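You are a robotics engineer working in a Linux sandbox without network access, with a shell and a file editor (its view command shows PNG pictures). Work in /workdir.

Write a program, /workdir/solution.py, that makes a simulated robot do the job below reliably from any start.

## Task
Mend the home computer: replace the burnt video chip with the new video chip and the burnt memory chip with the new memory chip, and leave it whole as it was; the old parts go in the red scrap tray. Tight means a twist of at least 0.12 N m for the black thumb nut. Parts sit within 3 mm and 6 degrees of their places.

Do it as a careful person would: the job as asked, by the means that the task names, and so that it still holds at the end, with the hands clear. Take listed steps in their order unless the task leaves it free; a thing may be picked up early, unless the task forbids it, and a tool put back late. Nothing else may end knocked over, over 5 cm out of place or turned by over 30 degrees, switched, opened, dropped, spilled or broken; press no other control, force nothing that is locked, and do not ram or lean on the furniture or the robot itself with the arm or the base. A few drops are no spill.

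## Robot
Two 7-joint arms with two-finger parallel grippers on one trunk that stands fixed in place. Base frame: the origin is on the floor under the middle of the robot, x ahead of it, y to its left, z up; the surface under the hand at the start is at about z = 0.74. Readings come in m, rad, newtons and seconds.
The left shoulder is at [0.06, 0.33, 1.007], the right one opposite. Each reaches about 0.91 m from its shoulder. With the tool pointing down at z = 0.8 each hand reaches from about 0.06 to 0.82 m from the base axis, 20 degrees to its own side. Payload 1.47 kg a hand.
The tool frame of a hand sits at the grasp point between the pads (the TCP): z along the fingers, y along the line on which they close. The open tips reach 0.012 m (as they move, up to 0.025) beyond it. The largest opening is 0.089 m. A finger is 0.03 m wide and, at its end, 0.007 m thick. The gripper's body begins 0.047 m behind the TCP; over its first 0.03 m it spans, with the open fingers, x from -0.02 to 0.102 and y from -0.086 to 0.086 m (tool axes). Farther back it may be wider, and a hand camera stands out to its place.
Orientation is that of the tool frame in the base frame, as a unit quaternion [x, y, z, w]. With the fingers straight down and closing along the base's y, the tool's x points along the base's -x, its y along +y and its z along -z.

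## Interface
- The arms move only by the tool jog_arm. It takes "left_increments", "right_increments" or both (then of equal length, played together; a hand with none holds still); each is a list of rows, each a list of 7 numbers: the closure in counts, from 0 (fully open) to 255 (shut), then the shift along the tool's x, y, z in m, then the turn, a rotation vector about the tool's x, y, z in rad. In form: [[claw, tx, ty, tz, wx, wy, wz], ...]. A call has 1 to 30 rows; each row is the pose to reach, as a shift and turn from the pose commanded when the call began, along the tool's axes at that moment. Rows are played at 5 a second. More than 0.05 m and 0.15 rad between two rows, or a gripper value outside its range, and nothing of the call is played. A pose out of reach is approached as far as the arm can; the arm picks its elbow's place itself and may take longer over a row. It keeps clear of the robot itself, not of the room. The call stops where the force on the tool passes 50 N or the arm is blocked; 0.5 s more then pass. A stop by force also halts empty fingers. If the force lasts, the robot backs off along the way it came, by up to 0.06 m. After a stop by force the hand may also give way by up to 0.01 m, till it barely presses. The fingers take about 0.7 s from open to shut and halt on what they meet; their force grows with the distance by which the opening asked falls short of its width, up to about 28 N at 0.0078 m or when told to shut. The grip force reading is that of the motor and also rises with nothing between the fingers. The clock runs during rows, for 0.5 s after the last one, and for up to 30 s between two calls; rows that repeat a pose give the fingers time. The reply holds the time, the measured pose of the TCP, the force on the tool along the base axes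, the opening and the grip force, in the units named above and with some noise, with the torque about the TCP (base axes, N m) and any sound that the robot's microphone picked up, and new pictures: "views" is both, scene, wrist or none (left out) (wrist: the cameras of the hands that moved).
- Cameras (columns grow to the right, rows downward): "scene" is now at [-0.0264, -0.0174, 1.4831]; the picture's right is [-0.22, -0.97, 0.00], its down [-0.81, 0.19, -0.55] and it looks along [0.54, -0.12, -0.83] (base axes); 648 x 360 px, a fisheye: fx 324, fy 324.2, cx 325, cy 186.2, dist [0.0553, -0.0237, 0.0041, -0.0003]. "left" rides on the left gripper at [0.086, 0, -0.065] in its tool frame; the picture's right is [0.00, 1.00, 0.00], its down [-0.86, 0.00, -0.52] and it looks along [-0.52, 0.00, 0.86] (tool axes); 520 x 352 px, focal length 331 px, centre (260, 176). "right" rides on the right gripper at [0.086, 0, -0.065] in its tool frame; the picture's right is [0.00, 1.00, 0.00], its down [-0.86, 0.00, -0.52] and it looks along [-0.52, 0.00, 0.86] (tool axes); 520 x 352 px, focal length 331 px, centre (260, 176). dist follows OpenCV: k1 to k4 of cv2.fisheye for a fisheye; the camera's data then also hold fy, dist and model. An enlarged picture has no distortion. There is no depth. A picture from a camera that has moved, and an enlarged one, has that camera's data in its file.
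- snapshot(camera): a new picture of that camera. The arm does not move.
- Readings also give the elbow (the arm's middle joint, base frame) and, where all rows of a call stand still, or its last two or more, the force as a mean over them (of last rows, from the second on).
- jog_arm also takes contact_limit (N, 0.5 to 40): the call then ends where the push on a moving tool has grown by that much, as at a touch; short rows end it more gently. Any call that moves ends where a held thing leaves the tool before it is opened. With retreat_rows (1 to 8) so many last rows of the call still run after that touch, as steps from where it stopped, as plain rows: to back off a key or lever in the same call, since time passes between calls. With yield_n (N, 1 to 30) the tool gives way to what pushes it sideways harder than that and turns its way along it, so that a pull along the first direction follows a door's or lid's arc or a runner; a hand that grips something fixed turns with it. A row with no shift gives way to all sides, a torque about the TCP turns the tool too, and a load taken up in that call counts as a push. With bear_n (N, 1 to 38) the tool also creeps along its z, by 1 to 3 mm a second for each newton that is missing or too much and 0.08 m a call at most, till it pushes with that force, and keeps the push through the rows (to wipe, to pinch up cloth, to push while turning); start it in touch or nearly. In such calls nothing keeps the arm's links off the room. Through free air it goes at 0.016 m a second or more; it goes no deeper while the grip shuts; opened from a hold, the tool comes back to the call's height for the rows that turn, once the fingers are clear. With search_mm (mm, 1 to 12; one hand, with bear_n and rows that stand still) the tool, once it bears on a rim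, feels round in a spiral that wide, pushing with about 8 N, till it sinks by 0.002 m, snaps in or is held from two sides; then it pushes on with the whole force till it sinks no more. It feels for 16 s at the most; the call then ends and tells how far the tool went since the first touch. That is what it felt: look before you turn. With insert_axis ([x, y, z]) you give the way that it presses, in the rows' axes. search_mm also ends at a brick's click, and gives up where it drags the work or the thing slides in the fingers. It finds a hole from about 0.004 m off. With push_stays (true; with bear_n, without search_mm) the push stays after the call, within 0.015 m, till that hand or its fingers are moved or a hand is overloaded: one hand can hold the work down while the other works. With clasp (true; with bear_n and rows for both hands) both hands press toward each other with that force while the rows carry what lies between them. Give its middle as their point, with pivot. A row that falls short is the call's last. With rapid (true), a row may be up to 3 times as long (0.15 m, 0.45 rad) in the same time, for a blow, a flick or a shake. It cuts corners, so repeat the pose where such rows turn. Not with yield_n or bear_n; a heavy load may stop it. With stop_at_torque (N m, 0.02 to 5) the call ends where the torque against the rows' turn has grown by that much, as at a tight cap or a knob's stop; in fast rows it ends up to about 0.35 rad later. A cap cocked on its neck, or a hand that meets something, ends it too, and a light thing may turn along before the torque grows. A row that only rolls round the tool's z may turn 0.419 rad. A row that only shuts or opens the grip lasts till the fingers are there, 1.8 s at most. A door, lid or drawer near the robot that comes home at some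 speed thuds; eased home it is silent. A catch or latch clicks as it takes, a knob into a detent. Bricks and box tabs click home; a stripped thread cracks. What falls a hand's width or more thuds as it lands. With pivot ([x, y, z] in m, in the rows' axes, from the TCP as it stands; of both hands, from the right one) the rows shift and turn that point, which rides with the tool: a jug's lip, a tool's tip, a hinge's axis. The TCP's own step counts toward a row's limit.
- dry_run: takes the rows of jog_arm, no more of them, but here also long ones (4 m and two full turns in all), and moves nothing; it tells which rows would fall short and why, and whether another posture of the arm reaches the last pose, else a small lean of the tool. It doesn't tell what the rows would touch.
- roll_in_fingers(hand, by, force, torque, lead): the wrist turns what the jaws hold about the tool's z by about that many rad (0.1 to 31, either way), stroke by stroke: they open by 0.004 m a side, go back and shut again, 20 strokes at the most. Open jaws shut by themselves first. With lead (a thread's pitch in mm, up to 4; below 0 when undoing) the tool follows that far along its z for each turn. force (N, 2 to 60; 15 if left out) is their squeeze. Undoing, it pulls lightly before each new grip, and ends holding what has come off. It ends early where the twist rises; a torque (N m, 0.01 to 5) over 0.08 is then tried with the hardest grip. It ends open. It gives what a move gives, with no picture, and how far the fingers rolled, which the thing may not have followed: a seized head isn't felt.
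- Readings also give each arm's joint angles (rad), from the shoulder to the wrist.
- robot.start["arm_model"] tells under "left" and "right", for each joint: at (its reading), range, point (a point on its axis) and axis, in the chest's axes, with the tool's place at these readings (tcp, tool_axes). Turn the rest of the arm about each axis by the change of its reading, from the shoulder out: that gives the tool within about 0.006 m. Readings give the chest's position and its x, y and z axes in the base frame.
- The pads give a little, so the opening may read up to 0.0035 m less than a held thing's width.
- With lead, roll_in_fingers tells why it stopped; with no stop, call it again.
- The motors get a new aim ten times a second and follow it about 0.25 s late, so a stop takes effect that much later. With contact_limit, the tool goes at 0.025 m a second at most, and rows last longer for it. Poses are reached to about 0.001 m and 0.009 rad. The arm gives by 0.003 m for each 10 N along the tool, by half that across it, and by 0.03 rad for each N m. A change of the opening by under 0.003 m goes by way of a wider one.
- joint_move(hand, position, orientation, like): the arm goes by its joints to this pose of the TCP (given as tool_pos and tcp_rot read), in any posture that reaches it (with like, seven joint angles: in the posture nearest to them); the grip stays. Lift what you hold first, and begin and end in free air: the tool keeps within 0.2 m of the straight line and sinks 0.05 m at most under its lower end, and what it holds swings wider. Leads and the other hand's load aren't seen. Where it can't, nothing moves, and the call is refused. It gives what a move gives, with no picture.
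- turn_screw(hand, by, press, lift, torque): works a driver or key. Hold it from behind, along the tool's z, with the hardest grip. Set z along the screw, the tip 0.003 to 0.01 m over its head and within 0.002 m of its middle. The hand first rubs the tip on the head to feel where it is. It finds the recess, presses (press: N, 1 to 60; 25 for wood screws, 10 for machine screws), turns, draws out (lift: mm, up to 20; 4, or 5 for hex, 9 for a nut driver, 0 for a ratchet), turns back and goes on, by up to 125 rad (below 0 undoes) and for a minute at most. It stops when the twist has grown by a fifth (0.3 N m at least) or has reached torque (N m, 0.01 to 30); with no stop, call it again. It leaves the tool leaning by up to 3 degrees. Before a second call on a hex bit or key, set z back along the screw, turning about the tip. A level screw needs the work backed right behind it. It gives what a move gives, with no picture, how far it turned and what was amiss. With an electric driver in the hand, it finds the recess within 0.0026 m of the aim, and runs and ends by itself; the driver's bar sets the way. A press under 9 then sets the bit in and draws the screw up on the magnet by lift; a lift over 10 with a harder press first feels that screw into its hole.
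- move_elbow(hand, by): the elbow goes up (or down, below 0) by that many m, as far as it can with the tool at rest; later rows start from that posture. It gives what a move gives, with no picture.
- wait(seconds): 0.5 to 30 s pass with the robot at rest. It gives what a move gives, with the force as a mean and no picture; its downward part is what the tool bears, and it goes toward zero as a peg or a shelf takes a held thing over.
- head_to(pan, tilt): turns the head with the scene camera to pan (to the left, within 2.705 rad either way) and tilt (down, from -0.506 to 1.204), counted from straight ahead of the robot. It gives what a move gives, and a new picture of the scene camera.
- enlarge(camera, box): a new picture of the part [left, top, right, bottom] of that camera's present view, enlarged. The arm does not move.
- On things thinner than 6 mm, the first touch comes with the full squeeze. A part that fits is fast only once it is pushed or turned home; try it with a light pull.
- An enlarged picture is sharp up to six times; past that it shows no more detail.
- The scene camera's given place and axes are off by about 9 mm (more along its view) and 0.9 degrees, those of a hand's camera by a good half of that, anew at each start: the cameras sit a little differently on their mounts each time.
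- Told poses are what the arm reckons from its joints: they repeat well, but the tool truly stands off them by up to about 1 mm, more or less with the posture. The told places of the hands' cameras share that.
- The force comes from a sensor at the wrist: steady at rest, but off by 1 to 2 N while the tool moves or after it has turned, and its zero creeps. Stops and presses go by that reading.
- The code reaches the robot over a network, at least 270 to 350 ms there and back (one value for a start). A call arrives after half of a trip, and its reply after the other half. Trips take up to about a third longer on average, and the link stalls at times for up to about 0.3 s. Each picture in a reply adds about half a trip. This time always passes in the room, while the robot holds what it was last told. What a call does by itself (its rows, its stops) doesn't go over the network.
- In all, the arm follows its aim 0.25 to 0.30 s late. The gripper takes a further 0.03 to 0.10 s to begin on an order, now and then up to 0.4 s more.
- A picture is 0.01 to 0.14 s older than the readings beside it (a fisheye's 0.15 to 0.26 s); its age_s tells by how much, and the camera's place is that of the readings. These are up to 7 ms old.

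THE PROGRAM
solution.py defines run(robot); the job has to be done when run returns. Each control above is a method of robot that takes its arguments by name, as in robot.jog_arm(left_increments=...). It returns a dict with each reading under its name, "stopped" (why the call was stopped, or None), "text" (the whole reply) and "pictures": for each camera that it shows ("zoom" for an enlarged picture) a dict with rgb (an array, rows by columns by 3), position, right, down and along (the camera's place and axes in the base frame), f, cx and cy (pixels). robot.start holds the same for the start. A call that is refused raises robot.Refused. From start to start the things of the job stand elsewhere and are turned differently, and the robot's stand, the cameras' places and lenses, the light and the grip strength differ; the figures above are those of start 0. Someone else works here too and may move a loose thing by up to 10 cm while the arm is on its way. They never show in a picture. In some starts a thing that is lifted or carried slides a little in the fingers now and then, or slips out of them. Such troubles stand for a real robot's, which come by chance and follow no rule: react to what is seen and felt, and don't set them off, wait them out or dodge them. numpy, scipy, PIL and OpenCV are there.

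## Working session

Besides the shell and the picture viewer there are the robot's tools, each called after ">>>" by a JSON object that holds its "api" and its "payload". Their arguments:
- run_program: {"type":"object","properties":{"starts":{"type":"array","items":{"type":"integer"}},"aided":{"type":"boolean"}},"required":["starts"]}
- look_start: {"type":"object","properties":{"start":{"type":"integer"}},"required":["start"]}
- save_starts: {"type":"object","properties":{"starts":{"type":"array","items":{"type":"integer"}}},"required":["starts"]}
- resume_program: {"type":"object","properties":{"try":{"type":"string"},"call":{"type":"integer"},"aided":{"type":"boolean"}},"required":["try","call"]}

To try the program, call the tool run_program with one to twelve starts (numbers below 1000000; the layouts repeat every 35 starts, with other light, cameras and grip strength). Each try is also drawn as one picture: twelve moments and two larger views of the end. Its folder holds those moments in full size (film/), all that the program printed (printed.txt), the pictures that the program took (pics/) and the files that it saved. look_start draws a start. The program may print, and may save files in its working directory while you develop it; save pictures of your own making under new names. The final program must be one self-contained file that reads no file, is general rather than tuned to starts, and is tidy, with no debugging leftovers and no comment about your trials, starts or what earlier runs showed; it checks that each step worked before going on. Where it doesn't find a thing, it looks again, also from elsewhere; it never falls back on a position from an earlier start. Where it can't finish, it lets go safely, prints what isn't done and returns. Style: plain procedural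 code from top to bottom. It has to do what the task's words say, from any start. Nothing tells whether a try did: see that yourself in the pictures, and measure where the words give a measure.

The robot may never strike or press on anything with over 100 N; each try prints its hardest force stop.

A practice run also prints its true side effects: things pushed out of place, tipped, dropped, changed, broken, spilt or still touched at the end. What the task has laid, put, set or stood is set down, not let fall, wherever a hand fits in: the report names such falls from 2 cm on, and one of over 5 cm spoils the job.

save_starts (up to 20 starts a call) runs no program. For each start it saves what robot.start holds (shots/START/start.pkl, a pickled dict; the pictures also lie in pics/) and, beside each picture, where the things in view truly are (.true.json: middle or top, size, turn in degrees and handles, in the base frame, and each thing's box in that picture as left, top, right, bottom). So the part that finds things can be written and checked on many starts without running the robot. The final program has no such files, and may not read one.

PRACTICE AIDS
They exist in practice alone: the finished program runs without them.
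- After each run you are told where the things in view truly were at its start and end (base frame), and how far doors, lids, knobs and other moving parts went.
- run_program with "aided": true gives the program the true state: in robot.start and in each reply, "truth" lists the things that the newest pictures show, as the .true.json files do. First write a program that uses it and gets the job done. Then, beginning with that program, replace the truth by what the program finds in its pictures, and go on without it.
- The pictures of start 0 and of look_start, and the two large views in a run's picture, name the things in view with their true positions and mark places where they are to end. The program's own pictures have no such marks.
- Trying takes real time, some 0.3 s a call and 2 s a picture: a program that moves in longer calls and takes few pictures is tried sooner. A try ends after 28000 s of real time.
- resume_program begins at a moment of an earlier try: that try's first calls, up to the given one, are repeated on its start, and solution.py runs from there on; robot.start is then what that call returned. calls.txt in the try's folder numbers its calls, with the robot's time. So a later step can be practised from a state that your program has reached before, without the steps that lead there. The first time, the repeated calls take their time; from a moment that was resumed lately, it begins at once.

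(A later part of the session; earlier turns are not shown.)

>>> {"api": "run_program", "payload": {"starts": [176,99,177,180,183,184,185,186,187,188], "aided": true}}

```text
start 176: the program ran to its end; ended at 1655 s after 823 calls; force stops 0; side effects: none; picture: runs/037_start176/film.png
truly, at the start (base frame, m): tin shield middle [0.665, 0.068, 0.777], turned -90.0 degrees; new video chip middle [0.501, 0.001, 0.745], turned -175.0 degrees; new memory chip middle [0.735, 0.258, 0.745], turned -81.0 degrees; sound chip middle [0.627, -0.046, 0.758], turned -90.0 degrees; system chip middle [0.663, -0.046, 0.758], turned -90.0 degrees; black thumb nut middle [0.713, 0.13, 0.791], turned -90.0 degrees; black thumb nut middle [0.713, 0.006, 0.791], turned -90.0 degrees; black thumb nut middle [0.617, 0.006, 0.791], turned -90.0 degrees; scrap top [0.824, -0.019, 0.744], turned 15.0 degrees; control panel middle [0.69, -0.235, 0.753], turned 0.0 degrees; panel rest middle [0.69, -0.235, 0.746], turned 0.0 degrees
truly, at the end (base frame, m): tin shield middle [0.665, 0.068, 0.777], turned -90.0 degrees; new video chip middle [0.701, 0.072, 0.758], turned -90.0 degrees; sound chip middle [0.627, -0.046, 0.758], turned -90.0 degrees; system chip middle [0.663, -0.046, 0.758], turned -90.0 degrees; black thumb nut middle [0.713, 0.006, 0.791], turned -44.0 degrees; black thumb nut middle [0.617, 0.006, 0.791], turned -24.0 degrees; burnt video chip middle [0.81, -0.027, 0.749], turned -45.0 degrees; scrap top [0.825, -0.019, 0.744], turned 15.0 degrees; yellow cloth middle [0.663, 0.605, 0.76], its own corners [[0.559, 0.648, 0.75], [0.602, 0.566, 0.741], [0.716, 0.516, 0.741], [0.685, 0.672, 0.742]], 23% lying open; arcade stick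 case middle [0.665, -0.48, 0.771], turned -90.0 degrees; encoder board middle [0.825, -0.455, 0.745], turned -90.0 degrees; folded black t-shirt middle [0.492, 0.89, 0.775], turned -89.0 degrees; stall tray middle [0.555, 0.895, 0.754], turned -90.0 degrees; ball top middle [0.885, -0.58, 0.756], turned 90.0 degrees; sticker box middle [0.815, 0.81, 0.755], turned -95.0 degrees; lever unit middle [0.825, -0.355, 0.781], turned -90.0 degrees
408 Setback: the shield slipped out of the fingers
472 Setback: the heat sink slipped out of the fingers
693 Setback: the new video chip slipped out of the fingers
944 Setback: the new memory chip slipped out of the fingers
1097 Setback: the clock board slipped out of the fingers
1654 Both chips are replaced and the computer is shut again.

start 99: the program ran to its end; ended at 1573 s after 716 calls; force stops 0; side effects: none; picture: runs/037_start99/film.png
truly, at the start (base frame, m): tin shield middle [0.615, 0.118, 0.777], turned -90.0 degrees; new video chip middle [0.477, 0.156, 0.745], turned -63.0 degrees; new memory chip middle [0.701, 0.28, 0.745], turned -17.0 degrees; sound chip middle [0.577, 0.004, 0.758], turned -90.0 degrees; system chip middle [0.613, 0.004, 0.758], turned -90.0 degrees; black thumb nut middle [0.663, 0.18, 0.791], turned -90.0 degrees; black thumb nut middle [0.663, 0.056, 0.791], turned -90.0 degrees; black thumb nut middle [0.567, 0.056, 0.791], turned -90.0 degrees; scrap top [0.777, 0.011, 0.744], turned -34.0 degrees; control panel middle [0.64, -0.185, 0.753], turned 0.0 degrees; panel rest middle [0.64, -0.185, 0.746], turned 0.0 degrees; arcade stick case middle [0.615, -0.43, 0.771], turned -90.0 degrees; lever unit middle [0.775, -0.305, 0.781], turned -90.0 degrees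; chip pad middle [0.79, 0.155, 0.744], turned -90.0 degrees
truly, at the end (base frame, m): tin shield middle [0.51, 0.355, 0.764], turned -90.0 degrees; new video chip middle [0.651, 0.122, 0.758], turned -90.0 degrees; processor chip middle [0.616, 0.122, 0.758], turned -90.0 degrees; sound chip middle [0.577, 0.004, 0.758], turned -90.0 degrees; system chip middle [0.613, 0.004, 0.758], turned -90.0 degrees; heat sink middle [0.651, 0.122, 0.767], turned 90.0 degrees; clock board middle [0.512, 0.093, 0.747], turned -90.0 degrees; black thumb nut middle [0.464, 0.058, 0.748], turned -9.0 degrees; black thumb nut middle [0.462, -0.003, 0.748], turned -62.0 degrees; burnt video chip middle [0.788, 0.02, 0.749], turned -60.0 degrees; scrap top [0.779, 0.01, 0.744], turned -34.0 degrees; yellow cloth middle [0.613, 0.655, 0.76], its own corners [[0.509, 0.698, 0.75], [0.551, 0.616, 0.741], [0.666, 0.566, 0.741], [0.635, 0.723, 0.742]], 23% lying open; arcade stick case middle [0.615, -0.43, 0.771], turned -90.0 degrees; thumb nut middle [0.775, -0.54, 0.748], turned 90.0 degrees; ball top middle [0.835, -0.53, 0.756], turned 90.0 degrees; encoder board middle [0.775, -0.405, 0.745], turned -90.0 degrees
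434 Setback: the heat sink slipped out of the fingers
496 Setback: the burnt video chip slipped out of the fingers
524 Setback: no grip reaches the burnt video chip
778 Setback: the fingers met something on their way to the burnt video chip
1002 Setback: the new video chip slipped out of the fingers
1260 Setback: the new memory chip slipped out of the fingers
1366 Setback: the clock board slipped out of the fingers
1422 Setback: no grip reaches the clock board
1572 Not done: fit the clock board

start 177: the program ran to its end; ended at 1774 s after 899 calls; force stops 0; side effects: none; picture: runs/037_start177/film.png
truly, at the start (base frame, m): tin shield middle [0.615, 0.018, 0.777], turned -90.0 degrees; new video chip middle [0.834, 0.099, 0.748], turned -119.0 degrees; new memory chip middle [0.753, 0.054, 0.745], turned -127.0 degrees; sound chip middle [0.577, -0.096, 0.758], turned -90.0 degrees; system chip middle [0.613, -0.096, 0.758], turned -90.0 degrees; black thumb nut middle [0.663, 0.08, 0.791], turned -90.0 degrees; black thumb nut middle [0.663, -0.044, 0.791], turned -90.0 degrees; black thumb nut middle [0.567, -0.044, 0.791], turned -90.0 degrees; scrap top [0.79, -0.085, 0.744], turned -90.0 degrees; control panel middle [0.64, -0.285, 0.753], turned 0.0 degrees; panel rest middle [0.64, -0.285, 0.746], turned 0.0 degrees
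truly, at the end (base frame, m): tin shield middle [0.615, 0.017, 0.777], turned -90.0 degrees; sound chip middle [0.577, -0.096, 0.758], turned -90.0 degrees; system chip middle [0.613, -0.096, 0.758], turned -90.0 degrees; black thumb nut middle [0.663, 0.08, 0.791], turned -150.0 degrees; black thumb nut middle [0.663, -0.044, 0.791], turned -87.0 degrees; black thumb nut middle [0.567, -0.044, 0.791], turned -116.0 degrees; burnt video chip middle [0.791, -0.102, 0.749], turned -120.0 degrees; scrap top [0.79, -0.085, 0.744], turned -90.0 degrees; yellow cloth middle [0.613, 0.555, 0.76], its own corners [[0.509, 0.598, 0.75], [0.551, 0.516, 0.741], [0.666, 0.466, 0.741], [0.635, 0.623, 0.742]], 23% lying open; arcade stick case middle [0.615, -0.53, 0.771], turned -90.0 degrees; thumb nut middle [0.775, -0.585, 0.748], turned 90.0 degrees; thumb nut middle [0.775, -0.64, 0.748], turned 90.0 degrees; encoder board middle [0.775, -0.505, 0.745], turned -90.0 degrees; folded black t-shirt middle [0.442, 0.84, 0.775], turned -89.0 degrees; sticker box middle [0.765, 0.76, 0.755], turned -95.0 degrees; lever unit middle [0.775, -0.405, 0.781], turned -90.0 degrees
395 Setback: the shield slipped out of the fingers
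467 Setback: the heat sink slipped out of the fingers
693 Setback: the new video chip slipped out of the fingers
824 Setback: the clock board slipped out of the fingers
1018 Setback: the new memory chip slipped out of the fingers
1774 Both chips are replaced and the computer is shut again.

start 180: the program ran to its end; ended at 1576 s after 808 calls; force stops 0; side effects: none; picture: runs/037_start180/film.png
truly, at the start (base frame, m): tin shield middle [0.565, -0.032, 0.777], turned -90.0 degrees; new video chip middle [0.679, 0.104, 0.745], turned 103.0 degrees; new memory chip middle [0.643, -0.226, 0.745], turned 152.0 degrees; sound chip middle [0.527, -0.146, 0.758], turned -90.0 degrees; system chip middle [0.563, -0.146, 0.758], turned -90.0 degrees; black thumb nut middle [0.613, 0.03, 0.791], turned -90.0 degrees; black thumb nut middle [0.613, -0.094, 0.791], turned -90.0 degrees; black thumb nut middle [0.517, -0.094, 0.791], turned -90.0 degrees; scrap top [0.74, -0.135, 0.744], turned -90.0 degrees; control panel middle [0.59, -0.335, 0.753], turned 0.0 degrees; panel rest middle [0.59, -0.335, 0.746], turned 0.0 degrees
truly, at the end (base frame, m): tin shield middle [0.565, -0.032, 0.777], turned -90.0 degrees; new memory chip middle [0.53, -0.026, 0.758], turned -90.0 degrees; sound chip middle [0.527, -0.146, 0.758], turned -90.0 degrees; system chip middle [0.563, -0.146, 0.758], turned -90.0 degrees; black thumb nut middle [0.613, -0.094, 0.791], turned -24.0 degrees; black thumb nut middle [0.517, -0.094, 0.791], turned 74.0 degrees; burnt video chip middle [0.74, -0.117, 0.749], turned -120.0 degrees; scrap top [0.74, -0.135, 0.744], turned -90.0 degrees; arcade stick case middle [0.565, -0.58, 0.771], turned -90.0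 degrees; yellow cloth middle [0.563, 0.505, 0.76], its own corners [[0.459, 0.548, 0.75], [0.501, 0.466, 0.741], [0.616, 0.416, 0.741], [0.585, 0.573, 0.742]], 23% lying open; encoder board middle [0.725, -0.555, 0.745], turned -90.0 degrees; thumb nut middle [0.725, -0.635, 0.748], turned 90.0 degrees; lever unit middle [0.725, -0.455, 0.781], turned -90.0 degrees; sticker box middle [0.715, 0.71, 0.755], turned -95.0 degrees; thumb nut middle [0.725, -0.69, 0.748], turned 90.0 degrees; shaft sleeve middle [0.78, -0.61, 0.759], turned 90.0 degrees
562 Setback: the new video chip slipped out of the fingers
841 Setback: the new memory chip slipped out of the fingers
1014 Setback: the clock board slipped out of the fingers
1091 Setback: the shield slipped out of the fingers
1576 Both chips are replaced and the computer is shut again.

start 183: the program ran to its end; ended at 1399 s after 657 calls; force stops 0; side effects: none; picture: runs/037_start183/film.png
truly, at the start (base frame, m): tin shield middle [0.565, 0.118, 0.777], turned -90.0 degrees; new video chip middle [0.788, 0.218, 0.745], turned -140.0 degrees; new memory chip middle [0.697, 0.109, 0.748], turned -164.0 degrees; sound chip middle [0.527, 0.004, 0.758], turned -90.0 degrees; system chip middle [0.563, 0.004, 0.758], turned -90.0 degrees; black thumb nut middle [0.613, 0.18, 0.791], turned -90.0 degrees; black thumb nut middle [0.613, 0.056, 0.791], turned -90.0 degrees; black thumb nut middle [0.517, 0.056, 0.791], turned -90.0 degrees; scrap top [0.74, 0.015, 0.744], turned -90.0 degrees; control panel middle [0.59, -0.185, 0.753], turned 0.0 degrees; panel rest middle [0.59, -0.185, 0.746], turned 0.0 degrees; arcade stick case middle [0.565, -0.43, 0.771], turned -90.0 degrees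; lever unit middle [0.725, -0.305, 0.781], turned -90.0 degrees; dust washer middle [0.76, -0.225, 0.751], turned 90.0 degrees; washer stand middle [0.76, -0.225, 0.747], turned 90.0 degrees; red scrap tray middle [0.74, 0.015, 0.751], turned -90.0 degrees
truly, at the end (base frame, m): tin shield middle [0.34, -0.104, 0.764], turned -90.0 degrees; processor chip middle [0.566, 0.122, 0.758], turned -90.0 degrees; new memory chip middle [0.53, 0.124, 0.758], turned -90.0 degrees; sound chip middle [0.527, 0.004, 0.758], turned -90.0 degrees; system chip middle [0.563, 0.004, 0.758], turned -90.0 degrees; heat sink middle [0.601, 0.122, 0.767], turned -90.0 degrees; clock board middle [0.664, 0.378, 0.747], turned -26.0 degrees; black thumb nut middle [0.614, 0.3, 0.748], turned -65.0 degrees; black thumb nut middle [0.403, 0.056, 0.748], turned -38.0 degrees; black thumb nut middle [0.413, -0.002, 0.748], turned -78.0 degrees; burnt video chip middle [0.74, -0.012, 0.749], turned -165.0 degrees; scrap top [0.74, 0.015, 0.744], turned -90.0 degrees; yellow cloth middle [0.563, 0.655, 0.76], its own corners [[0.459, 0.698, 0.75], [0.501, 0.616, 0.741], [0.616, 0.566, 0.741], [0.585, 0.723, 0.742]], 23% lying open; arcade stick case middle [0.565, -0.43, 0.771], turned -90.0 degrees; thumb nut middle [0.725, -0.54, 0.748], turned 90.0 degrees; ball top middle [0.785, -0.53, 0.756], turned 90.0 degrees
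412 Setback: the shield slipped out of the fingers
488 Setback: the heat sink slipped out of the fingers
644 Setback: the new video chip slipped out of the fingers
844 Setback: the new memory chip slipped out of the fingers
969 Setback: the clock board slipped out of the fingers
1217 Setback: there is no free place for the clock board
1398 Not done: fit the clock board

start 184: the program ran to its end; ended at 1793 s after 870 calls; force stops 0; side effects: none; picture: runs/037_start184/film.png
truly, at the start (base frame, m): tin shield middle [0.615, -0.032, 0.777], turned -90.0 degrees; new video chip middle [0.82, -0.016, 0.748], turned -89.0 degrees; new memory chip middle [0.719, 0.172, 0.745], turned -60.0 degrees; sound chip middle [0.577, -0.146, 0.758], turned -90.0 degrees; system chip middle [0.613, -0.146, 0.758], turned -90.0 degrees; black thumb nut middle [0.663, 0.03, 0.791], turned -90.0 degrees; black thumb nut middle [0.663, -0.094, 0.791], turned -90.0 degrees; black thumb nut middle [0.567, -0.094, 0.791], turned -90.0 degrees; scrap top [0.79, -0.135, 0.744], turned -90.0 degrees; control panel middle [0.64, -0.335, 0.753], turned 0.0 degrees; panel rest middle [0.64, -0.335, 0.746], turned 0.0 degrees
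truly, at the end (base frame, m): tin shield middle [0.616, -0.032, 0.777], turned -90.0 degrees; sound chip middle [0.577, -0.146, 0.758], turned -90.0 degrees; system chip middle [0.613, -0.146, 0.758], turned -90.0 degrees; black thumb nut middle [0.663, -0.094, 0.791], turned 130.0 degrees; black thumb nut middle [0.567, -0.094, 0.791], turned 23.0 degrees; scrap top [0.79, -0.135, 0.744], turned -90.0 degrees; arcade stick case middle [0.615, -0.58, 0.771], turned -90.0 degrees; yellow cloth middle [0.613, 0.505, 0.76], its own corners [[0.509, 0.548, 0.75], [0.551, 0.466, 0.741], [0.666, 0.416, 0.741], [0.635, 0.573, 0.742]], 23% lying open; folded black t-shirt middle [0.442, 0.79, 0.775], turned -89.0 degrees; encoder board middle [0.775, -0.555, 0.745], turned -90.0 degrees; thumb nut middle [0.775, -0.635, 0.748], turned 90.0 degrees; stall tray middle [0.505, 0.795, 0.754], turned -90.0 degrees; folded black t-shirt middle [0.452, 0.795, 0.754], turned -91.0 degrees; thumb nut middle [0.775, -0.69, 0.748], turned 90.0 degrees; lever unit middle [0.775, -0.455, 0.781], turned -90.0 degrees; sticker box middle [0.765, 0.71, 0.755], turned -95.0 degrees
414 Setback: the shield slipped out of the fingers
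578 Setback: the heat sink slipped out of the fingers
894 Setback: the new video chip slipped out of the fingers
1230 Setback: the new memory chip slipped out of the fingers
1302 Setback: the clock board slipped out of the fingers
1793 Both chips are replaced and the computer is shut again.

start 185: the program ran to its end; ended at 1811 s after 876 calls; force stops 0; side effects: none; picture: runs/037_start185/film.png
truly, at the start (base frame, m): tin shield middle [0.615, 0.018, 0.777], turned -90.0 degrees; new video chip middle [0.817, 0.023, 0.749], turned -177.0 degrees; new memory chip middle [0.771, 0.138, 0.745], turned -14.0 degrees; sound chip middle [0.577, -0.096, 0.758], turned -90.0 degrees; system chip middle [0.613, -0.096, 0.758], turned -90.0 degrees; black thumb nut middle [0.663, 0.08, 0.791], turned -90.0 degrees; black thumb nut middle [0.663, -0.044, 0.791], turned -90.0 degrees; black thumb nut middle [0.567, -0.044, 0.791], turned -90.0 degrees; scrap top [0.815, -0.053, 0.744], turned -179.0 degrees; control panel middle [0.64, -0.285, 0.753], turned 0.0 degrees; panel rest middle [0.64, -0.285, 0.746], turned 0.0 degrees; chip pad middle [0.771, 0.057, 0.744], turned -93.0 degrees
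truly, at the end (base frame, m): tin shield middle [0.615, 0.018, 0.777], turned -90.0 degrees; sound chip middle [0.577, -0.096, 0.758], turned -90.0 degrees; system chip middle [0.613, -0.096, 0.758], turned -90.0 degrees; black thumb nut middle [0.663, -0.044, 0.791], turned -88.0 degrees; black thumb nut middle [0.567, -0.044, 0.791], turned -70.0 degrees; burnt video chip middle [0.796, -0.046, 0.749], turned -149.0 degrees; scrap top [0.815, -0.055, 0.744], turned -179.0 degrees; yellow cloth middle [0.613, 0.555, 0.76], its own corners [[0.509, 0.598, 0.75], [0.551, 0.516, 0.741], [0.666, 0.466, 0.741], [0.635, 0.623, 0.742]], 23% lying open; arcade stick case middle [0.615, -0.53, 0.771], turned -90.0 degrees; thumb nut middle [0.775, -0.585, 0.748], turned 90.0 degrees; thumb nut middle [0.775, -0.64, 0.748], turned 90.0 degrees; encoder board middle [0.775, -0.505, 0.745], turned -90.0 degrees; folded black t-shirt middle [0.442, 0.84, 0.775], turned -89.0 degrees; stall tray middle [0.505, 0.845, 0.754], turned -90.0 degrees; lever unit middle [0.775, -0.405, 0.781], turned -90.0 degrees; ball top middle [0.835, -0.63, 0.756], turned 90.0 degrees
401 Setback: the near nut slipped out of the fingers
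732 Setback: the heat sink slipped out of the fingers
908 Setback: the fingers missed the clock board
953 Setback: the clock board slipped out of the fingers
1138 Setback: the new memory chip slipped out of the fingers
1810 Both chips are replaced and the computer is shut again.

start 186: the program ran to its end; ended at 1977 s after 984 calls; force stops 0; side effects: none; picture: runs/037_start186/film.png
truly, at the start (base frame, m): tin shield middle [0.665, 0.118, 0.777], turned -90.0 degrees; new video chip middle [0.808, 0.184, 0.752], turned 56.0 degrees; new memory chip middle [0.788, 0.312, 0.745], turned 3.0 degrees; sound chip middle [0.627, 0.004, 0.758], turned -90.0 degrees; system chip middle [0.663, 0.004, 0.758], turned -90.0 degrees; black thumb nut middle [0.713, 0.18, 0.791], turned -90.0 degrees; black thumb nut middle [0.713, 0.056, 0.791], turned -90.0 degrees; black thumb nut middle [0.617, 0.056, 0.791], turned -90.0 degrees; scrap top [0.84, 0.015, 0.744], turned -90.0 degrees
truly, at the end (base frame, m): tin shield middle [0.666, 0.118, 0.777], turned -90.0 degrees; sound chip middle [0.627, 0.004, 0.758], turned -90.0 degrees; system chip middle [0.663, 0.004, 0.758], turned -90.0 degrees; black thumb nut middle [0.713, 0.056, 0.791], turned -76.0 degrees; black thumb nut middle [0.617, 0.056, 0.791], turned 139.0 degrees; scrap top [0.84, 0.015, 0.744], turned -90.0 degrees; yellow cloth middle [0.663, 0.655, 0.76], its own corners [[0.559, 0.698, 0.75], [0.601, 0.616, 0.741], [0.716, 0.566, 0.741], [0.685, 0.723, 0.742]], 23% lying open; arcade stick case middle [0.665, -0.43, 0.771], turned -90.0 degrees; encoder board middle [0.825, -0.405, 0.745], turned -90.0 degrees; ball top middle [0.885, -0.53, 0.756], turned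 90.0 degrees; folded black t-shirt middle [0.492, 0.941, 0.775], turned -89.0 degrees; stall tray middle [0.555, 0.945, 0.754], turned -90.0 degrees; folded black t-shirt middle [0.502, 0.945, 0.754], turned -91.0 degrees; sticker box middle [0.815, 0.86, 0.755], turned -95.0 degrees; lever unit middle [0.825, -0.305, 0.781], turned -90.0 degrees
582 Setback: the new video chip slipped out of the fingers
808 Setback: the heat sink slipped out of the fingers
871 Setback: the clock board slipped out of the fingers
1060 Setback: the new memory chip slipped out of the fingers
1726 Setback: the near nut slipped out of the fingers
1976 Both chips are replaced and the computer is shut again.

start 187: the program ran to its end; ended at 1673 s after 865 calls; force stops 0; side effects: none; picture: runs/037_start187/film.png
truly, at the start (base frame, m): tin shield middle [0.665, 0.068, 0.777], turned -90.0 degrees; new video chip middle [0.767, -0.093, 0.745], turned -85.0 degrees; new memory chip middle [0.764, 0.199, 0.745], turned -91.0 degrees; sound chip middle [0.627, -0.046, 0.758], turned -90.0 degrees; system chip middle [0.663, -0.046, 0.758], turned -90.0 degrees; black thumb nut middle [0.713, 0.13, 0.791], turned -90.0 degrees; black thumb nut middle [0.713, 0.006, 0.791], turned -90.0 degrees; black thumb nut middle [0.617, 0.006, 0.791], turned -90.0 degrees; scrap top [0.84, -0.035, 0.744], turned -90.0 degrees; control panel middle [0.69, -0.235, 0.753], turned 0.0 degrees; panel rest middle [0.69, -0.235, 0.746], turned 0.0 degrees
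truly, at the end (base frame, m): tin shield middle [0.665, 0.067, 0.777], turned -90.0 degrees; sound chip middle [0.627, -0.046, 0.758], turned -90.0 degrees; system chip middle [0.663, -0.046, 0.758], turned -90.0 degrees; black thumb nut middle [0.713, 0.006, 0.791], turned -41.0 degrees; black thumb nut middle [0.617, 0.006, 0.791], turned -58.0 degrees; scrap top [0.841, -0.035, 0.744], turned -90.0 degrees; yellow cloth middle [0.663, 0.605, 0.76], its own corners [[0.559, 0.648, 0.75], [0.602, 0.566, 0.741], [0.716, 0.516, 0.741], [0.685, 0.672, 0.742]], 23% lying open; arcade stick case middle [0.665, -0.48, 0.771], turned -90.0 degrees; encoder board middle [0.825, -0.455, 0.745], turned -90.0 degrees; folded black t-shirt middle [0.492, 0.89, 0.775], turned -89.0 degrees; stall tray middle [0.555, 0.895, 0.754], turned -90.0 degrees; folded black t-shirt middle [0.502, 0.894, 0.754], turned -91.0 degrees; ball top middle [0.885, -0.58, 0.756], turned 90.0 degrees; sticker box middle [0.815, 0.81, 0.755], turned -95.0 degrees; lever unit middle [0.825, -0.355, 0.781], turned -90.0 degrees; control panel middle [0.69, -0.235, 0.753], turned 0.0 degrees
385 Setback: the near nut slipped out of the fingers
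476 Setback: the shield slipped out of the fingers
575 Setback: the heat sink slipped out of the fingers
864 Setback: the heat sink did not come to rest where it should
1116 Setback: the clock board slipped out of the fingers
1197 Setback: the clock board needs a better grip
1673 Both chips are replaced and the computer is shut again.

start 188: the program ran to its end; ended at 1793 s after 898 calls; force stops 0; side effects: none; picture: runs/037_start188/film.png
truly, at the start (base frame, m): tin shield middle [0.615, 0.018, 0.777], turned -90.0 degrees; new video chip middle [0.709, 0.185, 0.745], turned -149.0 degrees; new memory chip middle [0.83, 0.082, 0.751], turned 12.0 degrees; sound chip middle [0.577, -0.096, 0.758], turned -90.0 degrees; system chip middle [0.613, -0.096, 0.758], turned -90.0 degrees; black thumb nut middle [0.663, 0.08, 0.791], turned -90.0 degrees; black thumb nut middle [0.663, -0.044, 0.791], turned -90.0 degrees; black thumb nut middle [0.567, -0.044, 0.791], turned -90.0 degrees; scrap top [0.784, -0.069, 0.744], turned 38.0 degrees; control panel middle [0.64, -0.285, 0.753], turned 0.0 degrees; panel rest middle [0.64, -0.285, 0.746], turned 0.0 degrees
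truly, at the end (base frame, m): tin shield middle [0.615, 0.018, 0.777], turned -90.0 degrees; new video chip middle [0.651, 0.022, 0.758], turned -90.0 degrees; processor chip middle [0.616, 0.022, 0.758], turned -90.0 degrees; new memory chip middle [0.58, 0.024, 0.758], turned -90.0 degrees; sound chip middle [0.577, -0.096, 0.758], turned -90.0 degrees; system chip middle [0.613, -0.096, 0.758], turned -90.0 degrees; heat sink middle [0.651, 0.022, 0.767], turned -90.0 degrees; black thumb nut middle [0.663, 0.08, 0.791], turned -114.0 degrees; black thumb nut middle [0.567, -0.044, 0.791], turned -144.0 degrees; burnt video chip middle [0.771, -0.083, 0.749], turned -154.0 degrees; burnt memory chip middle [0.803, -0.044, 0.749], turned -180.0 degrees; scrap top [0.784, -0.069, 0.744], turned 38.0 degrees; yellow cloth middle [0.613, 0.555, 0.76], its own corners [[0.509, 0.598, 0.75], [0.551, 0.516, 0.741], [0.666, 0.466, 0.741], [0.635, 0.623, 0.742]], 23% lying open; arcade stick case middle [0.615, -0.53, 0.771], turned -90.0 degrees; thumb nut middle [0.775, -0.585, 0.748], turned 90.0 degrees; thumb nut middle [0.775, -0.64, 0.748], turned 90.0 degrees
294 Setback: the far right nut slipped out of the fingers
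584 Setback: the new video chip slipped out of the fingers
725 Setback: the clock board slipped out of the fingers
1231 Setback: the new memory chip slipped out of the fingers
1793 Both chips are replaced and the computer is shut again.
```

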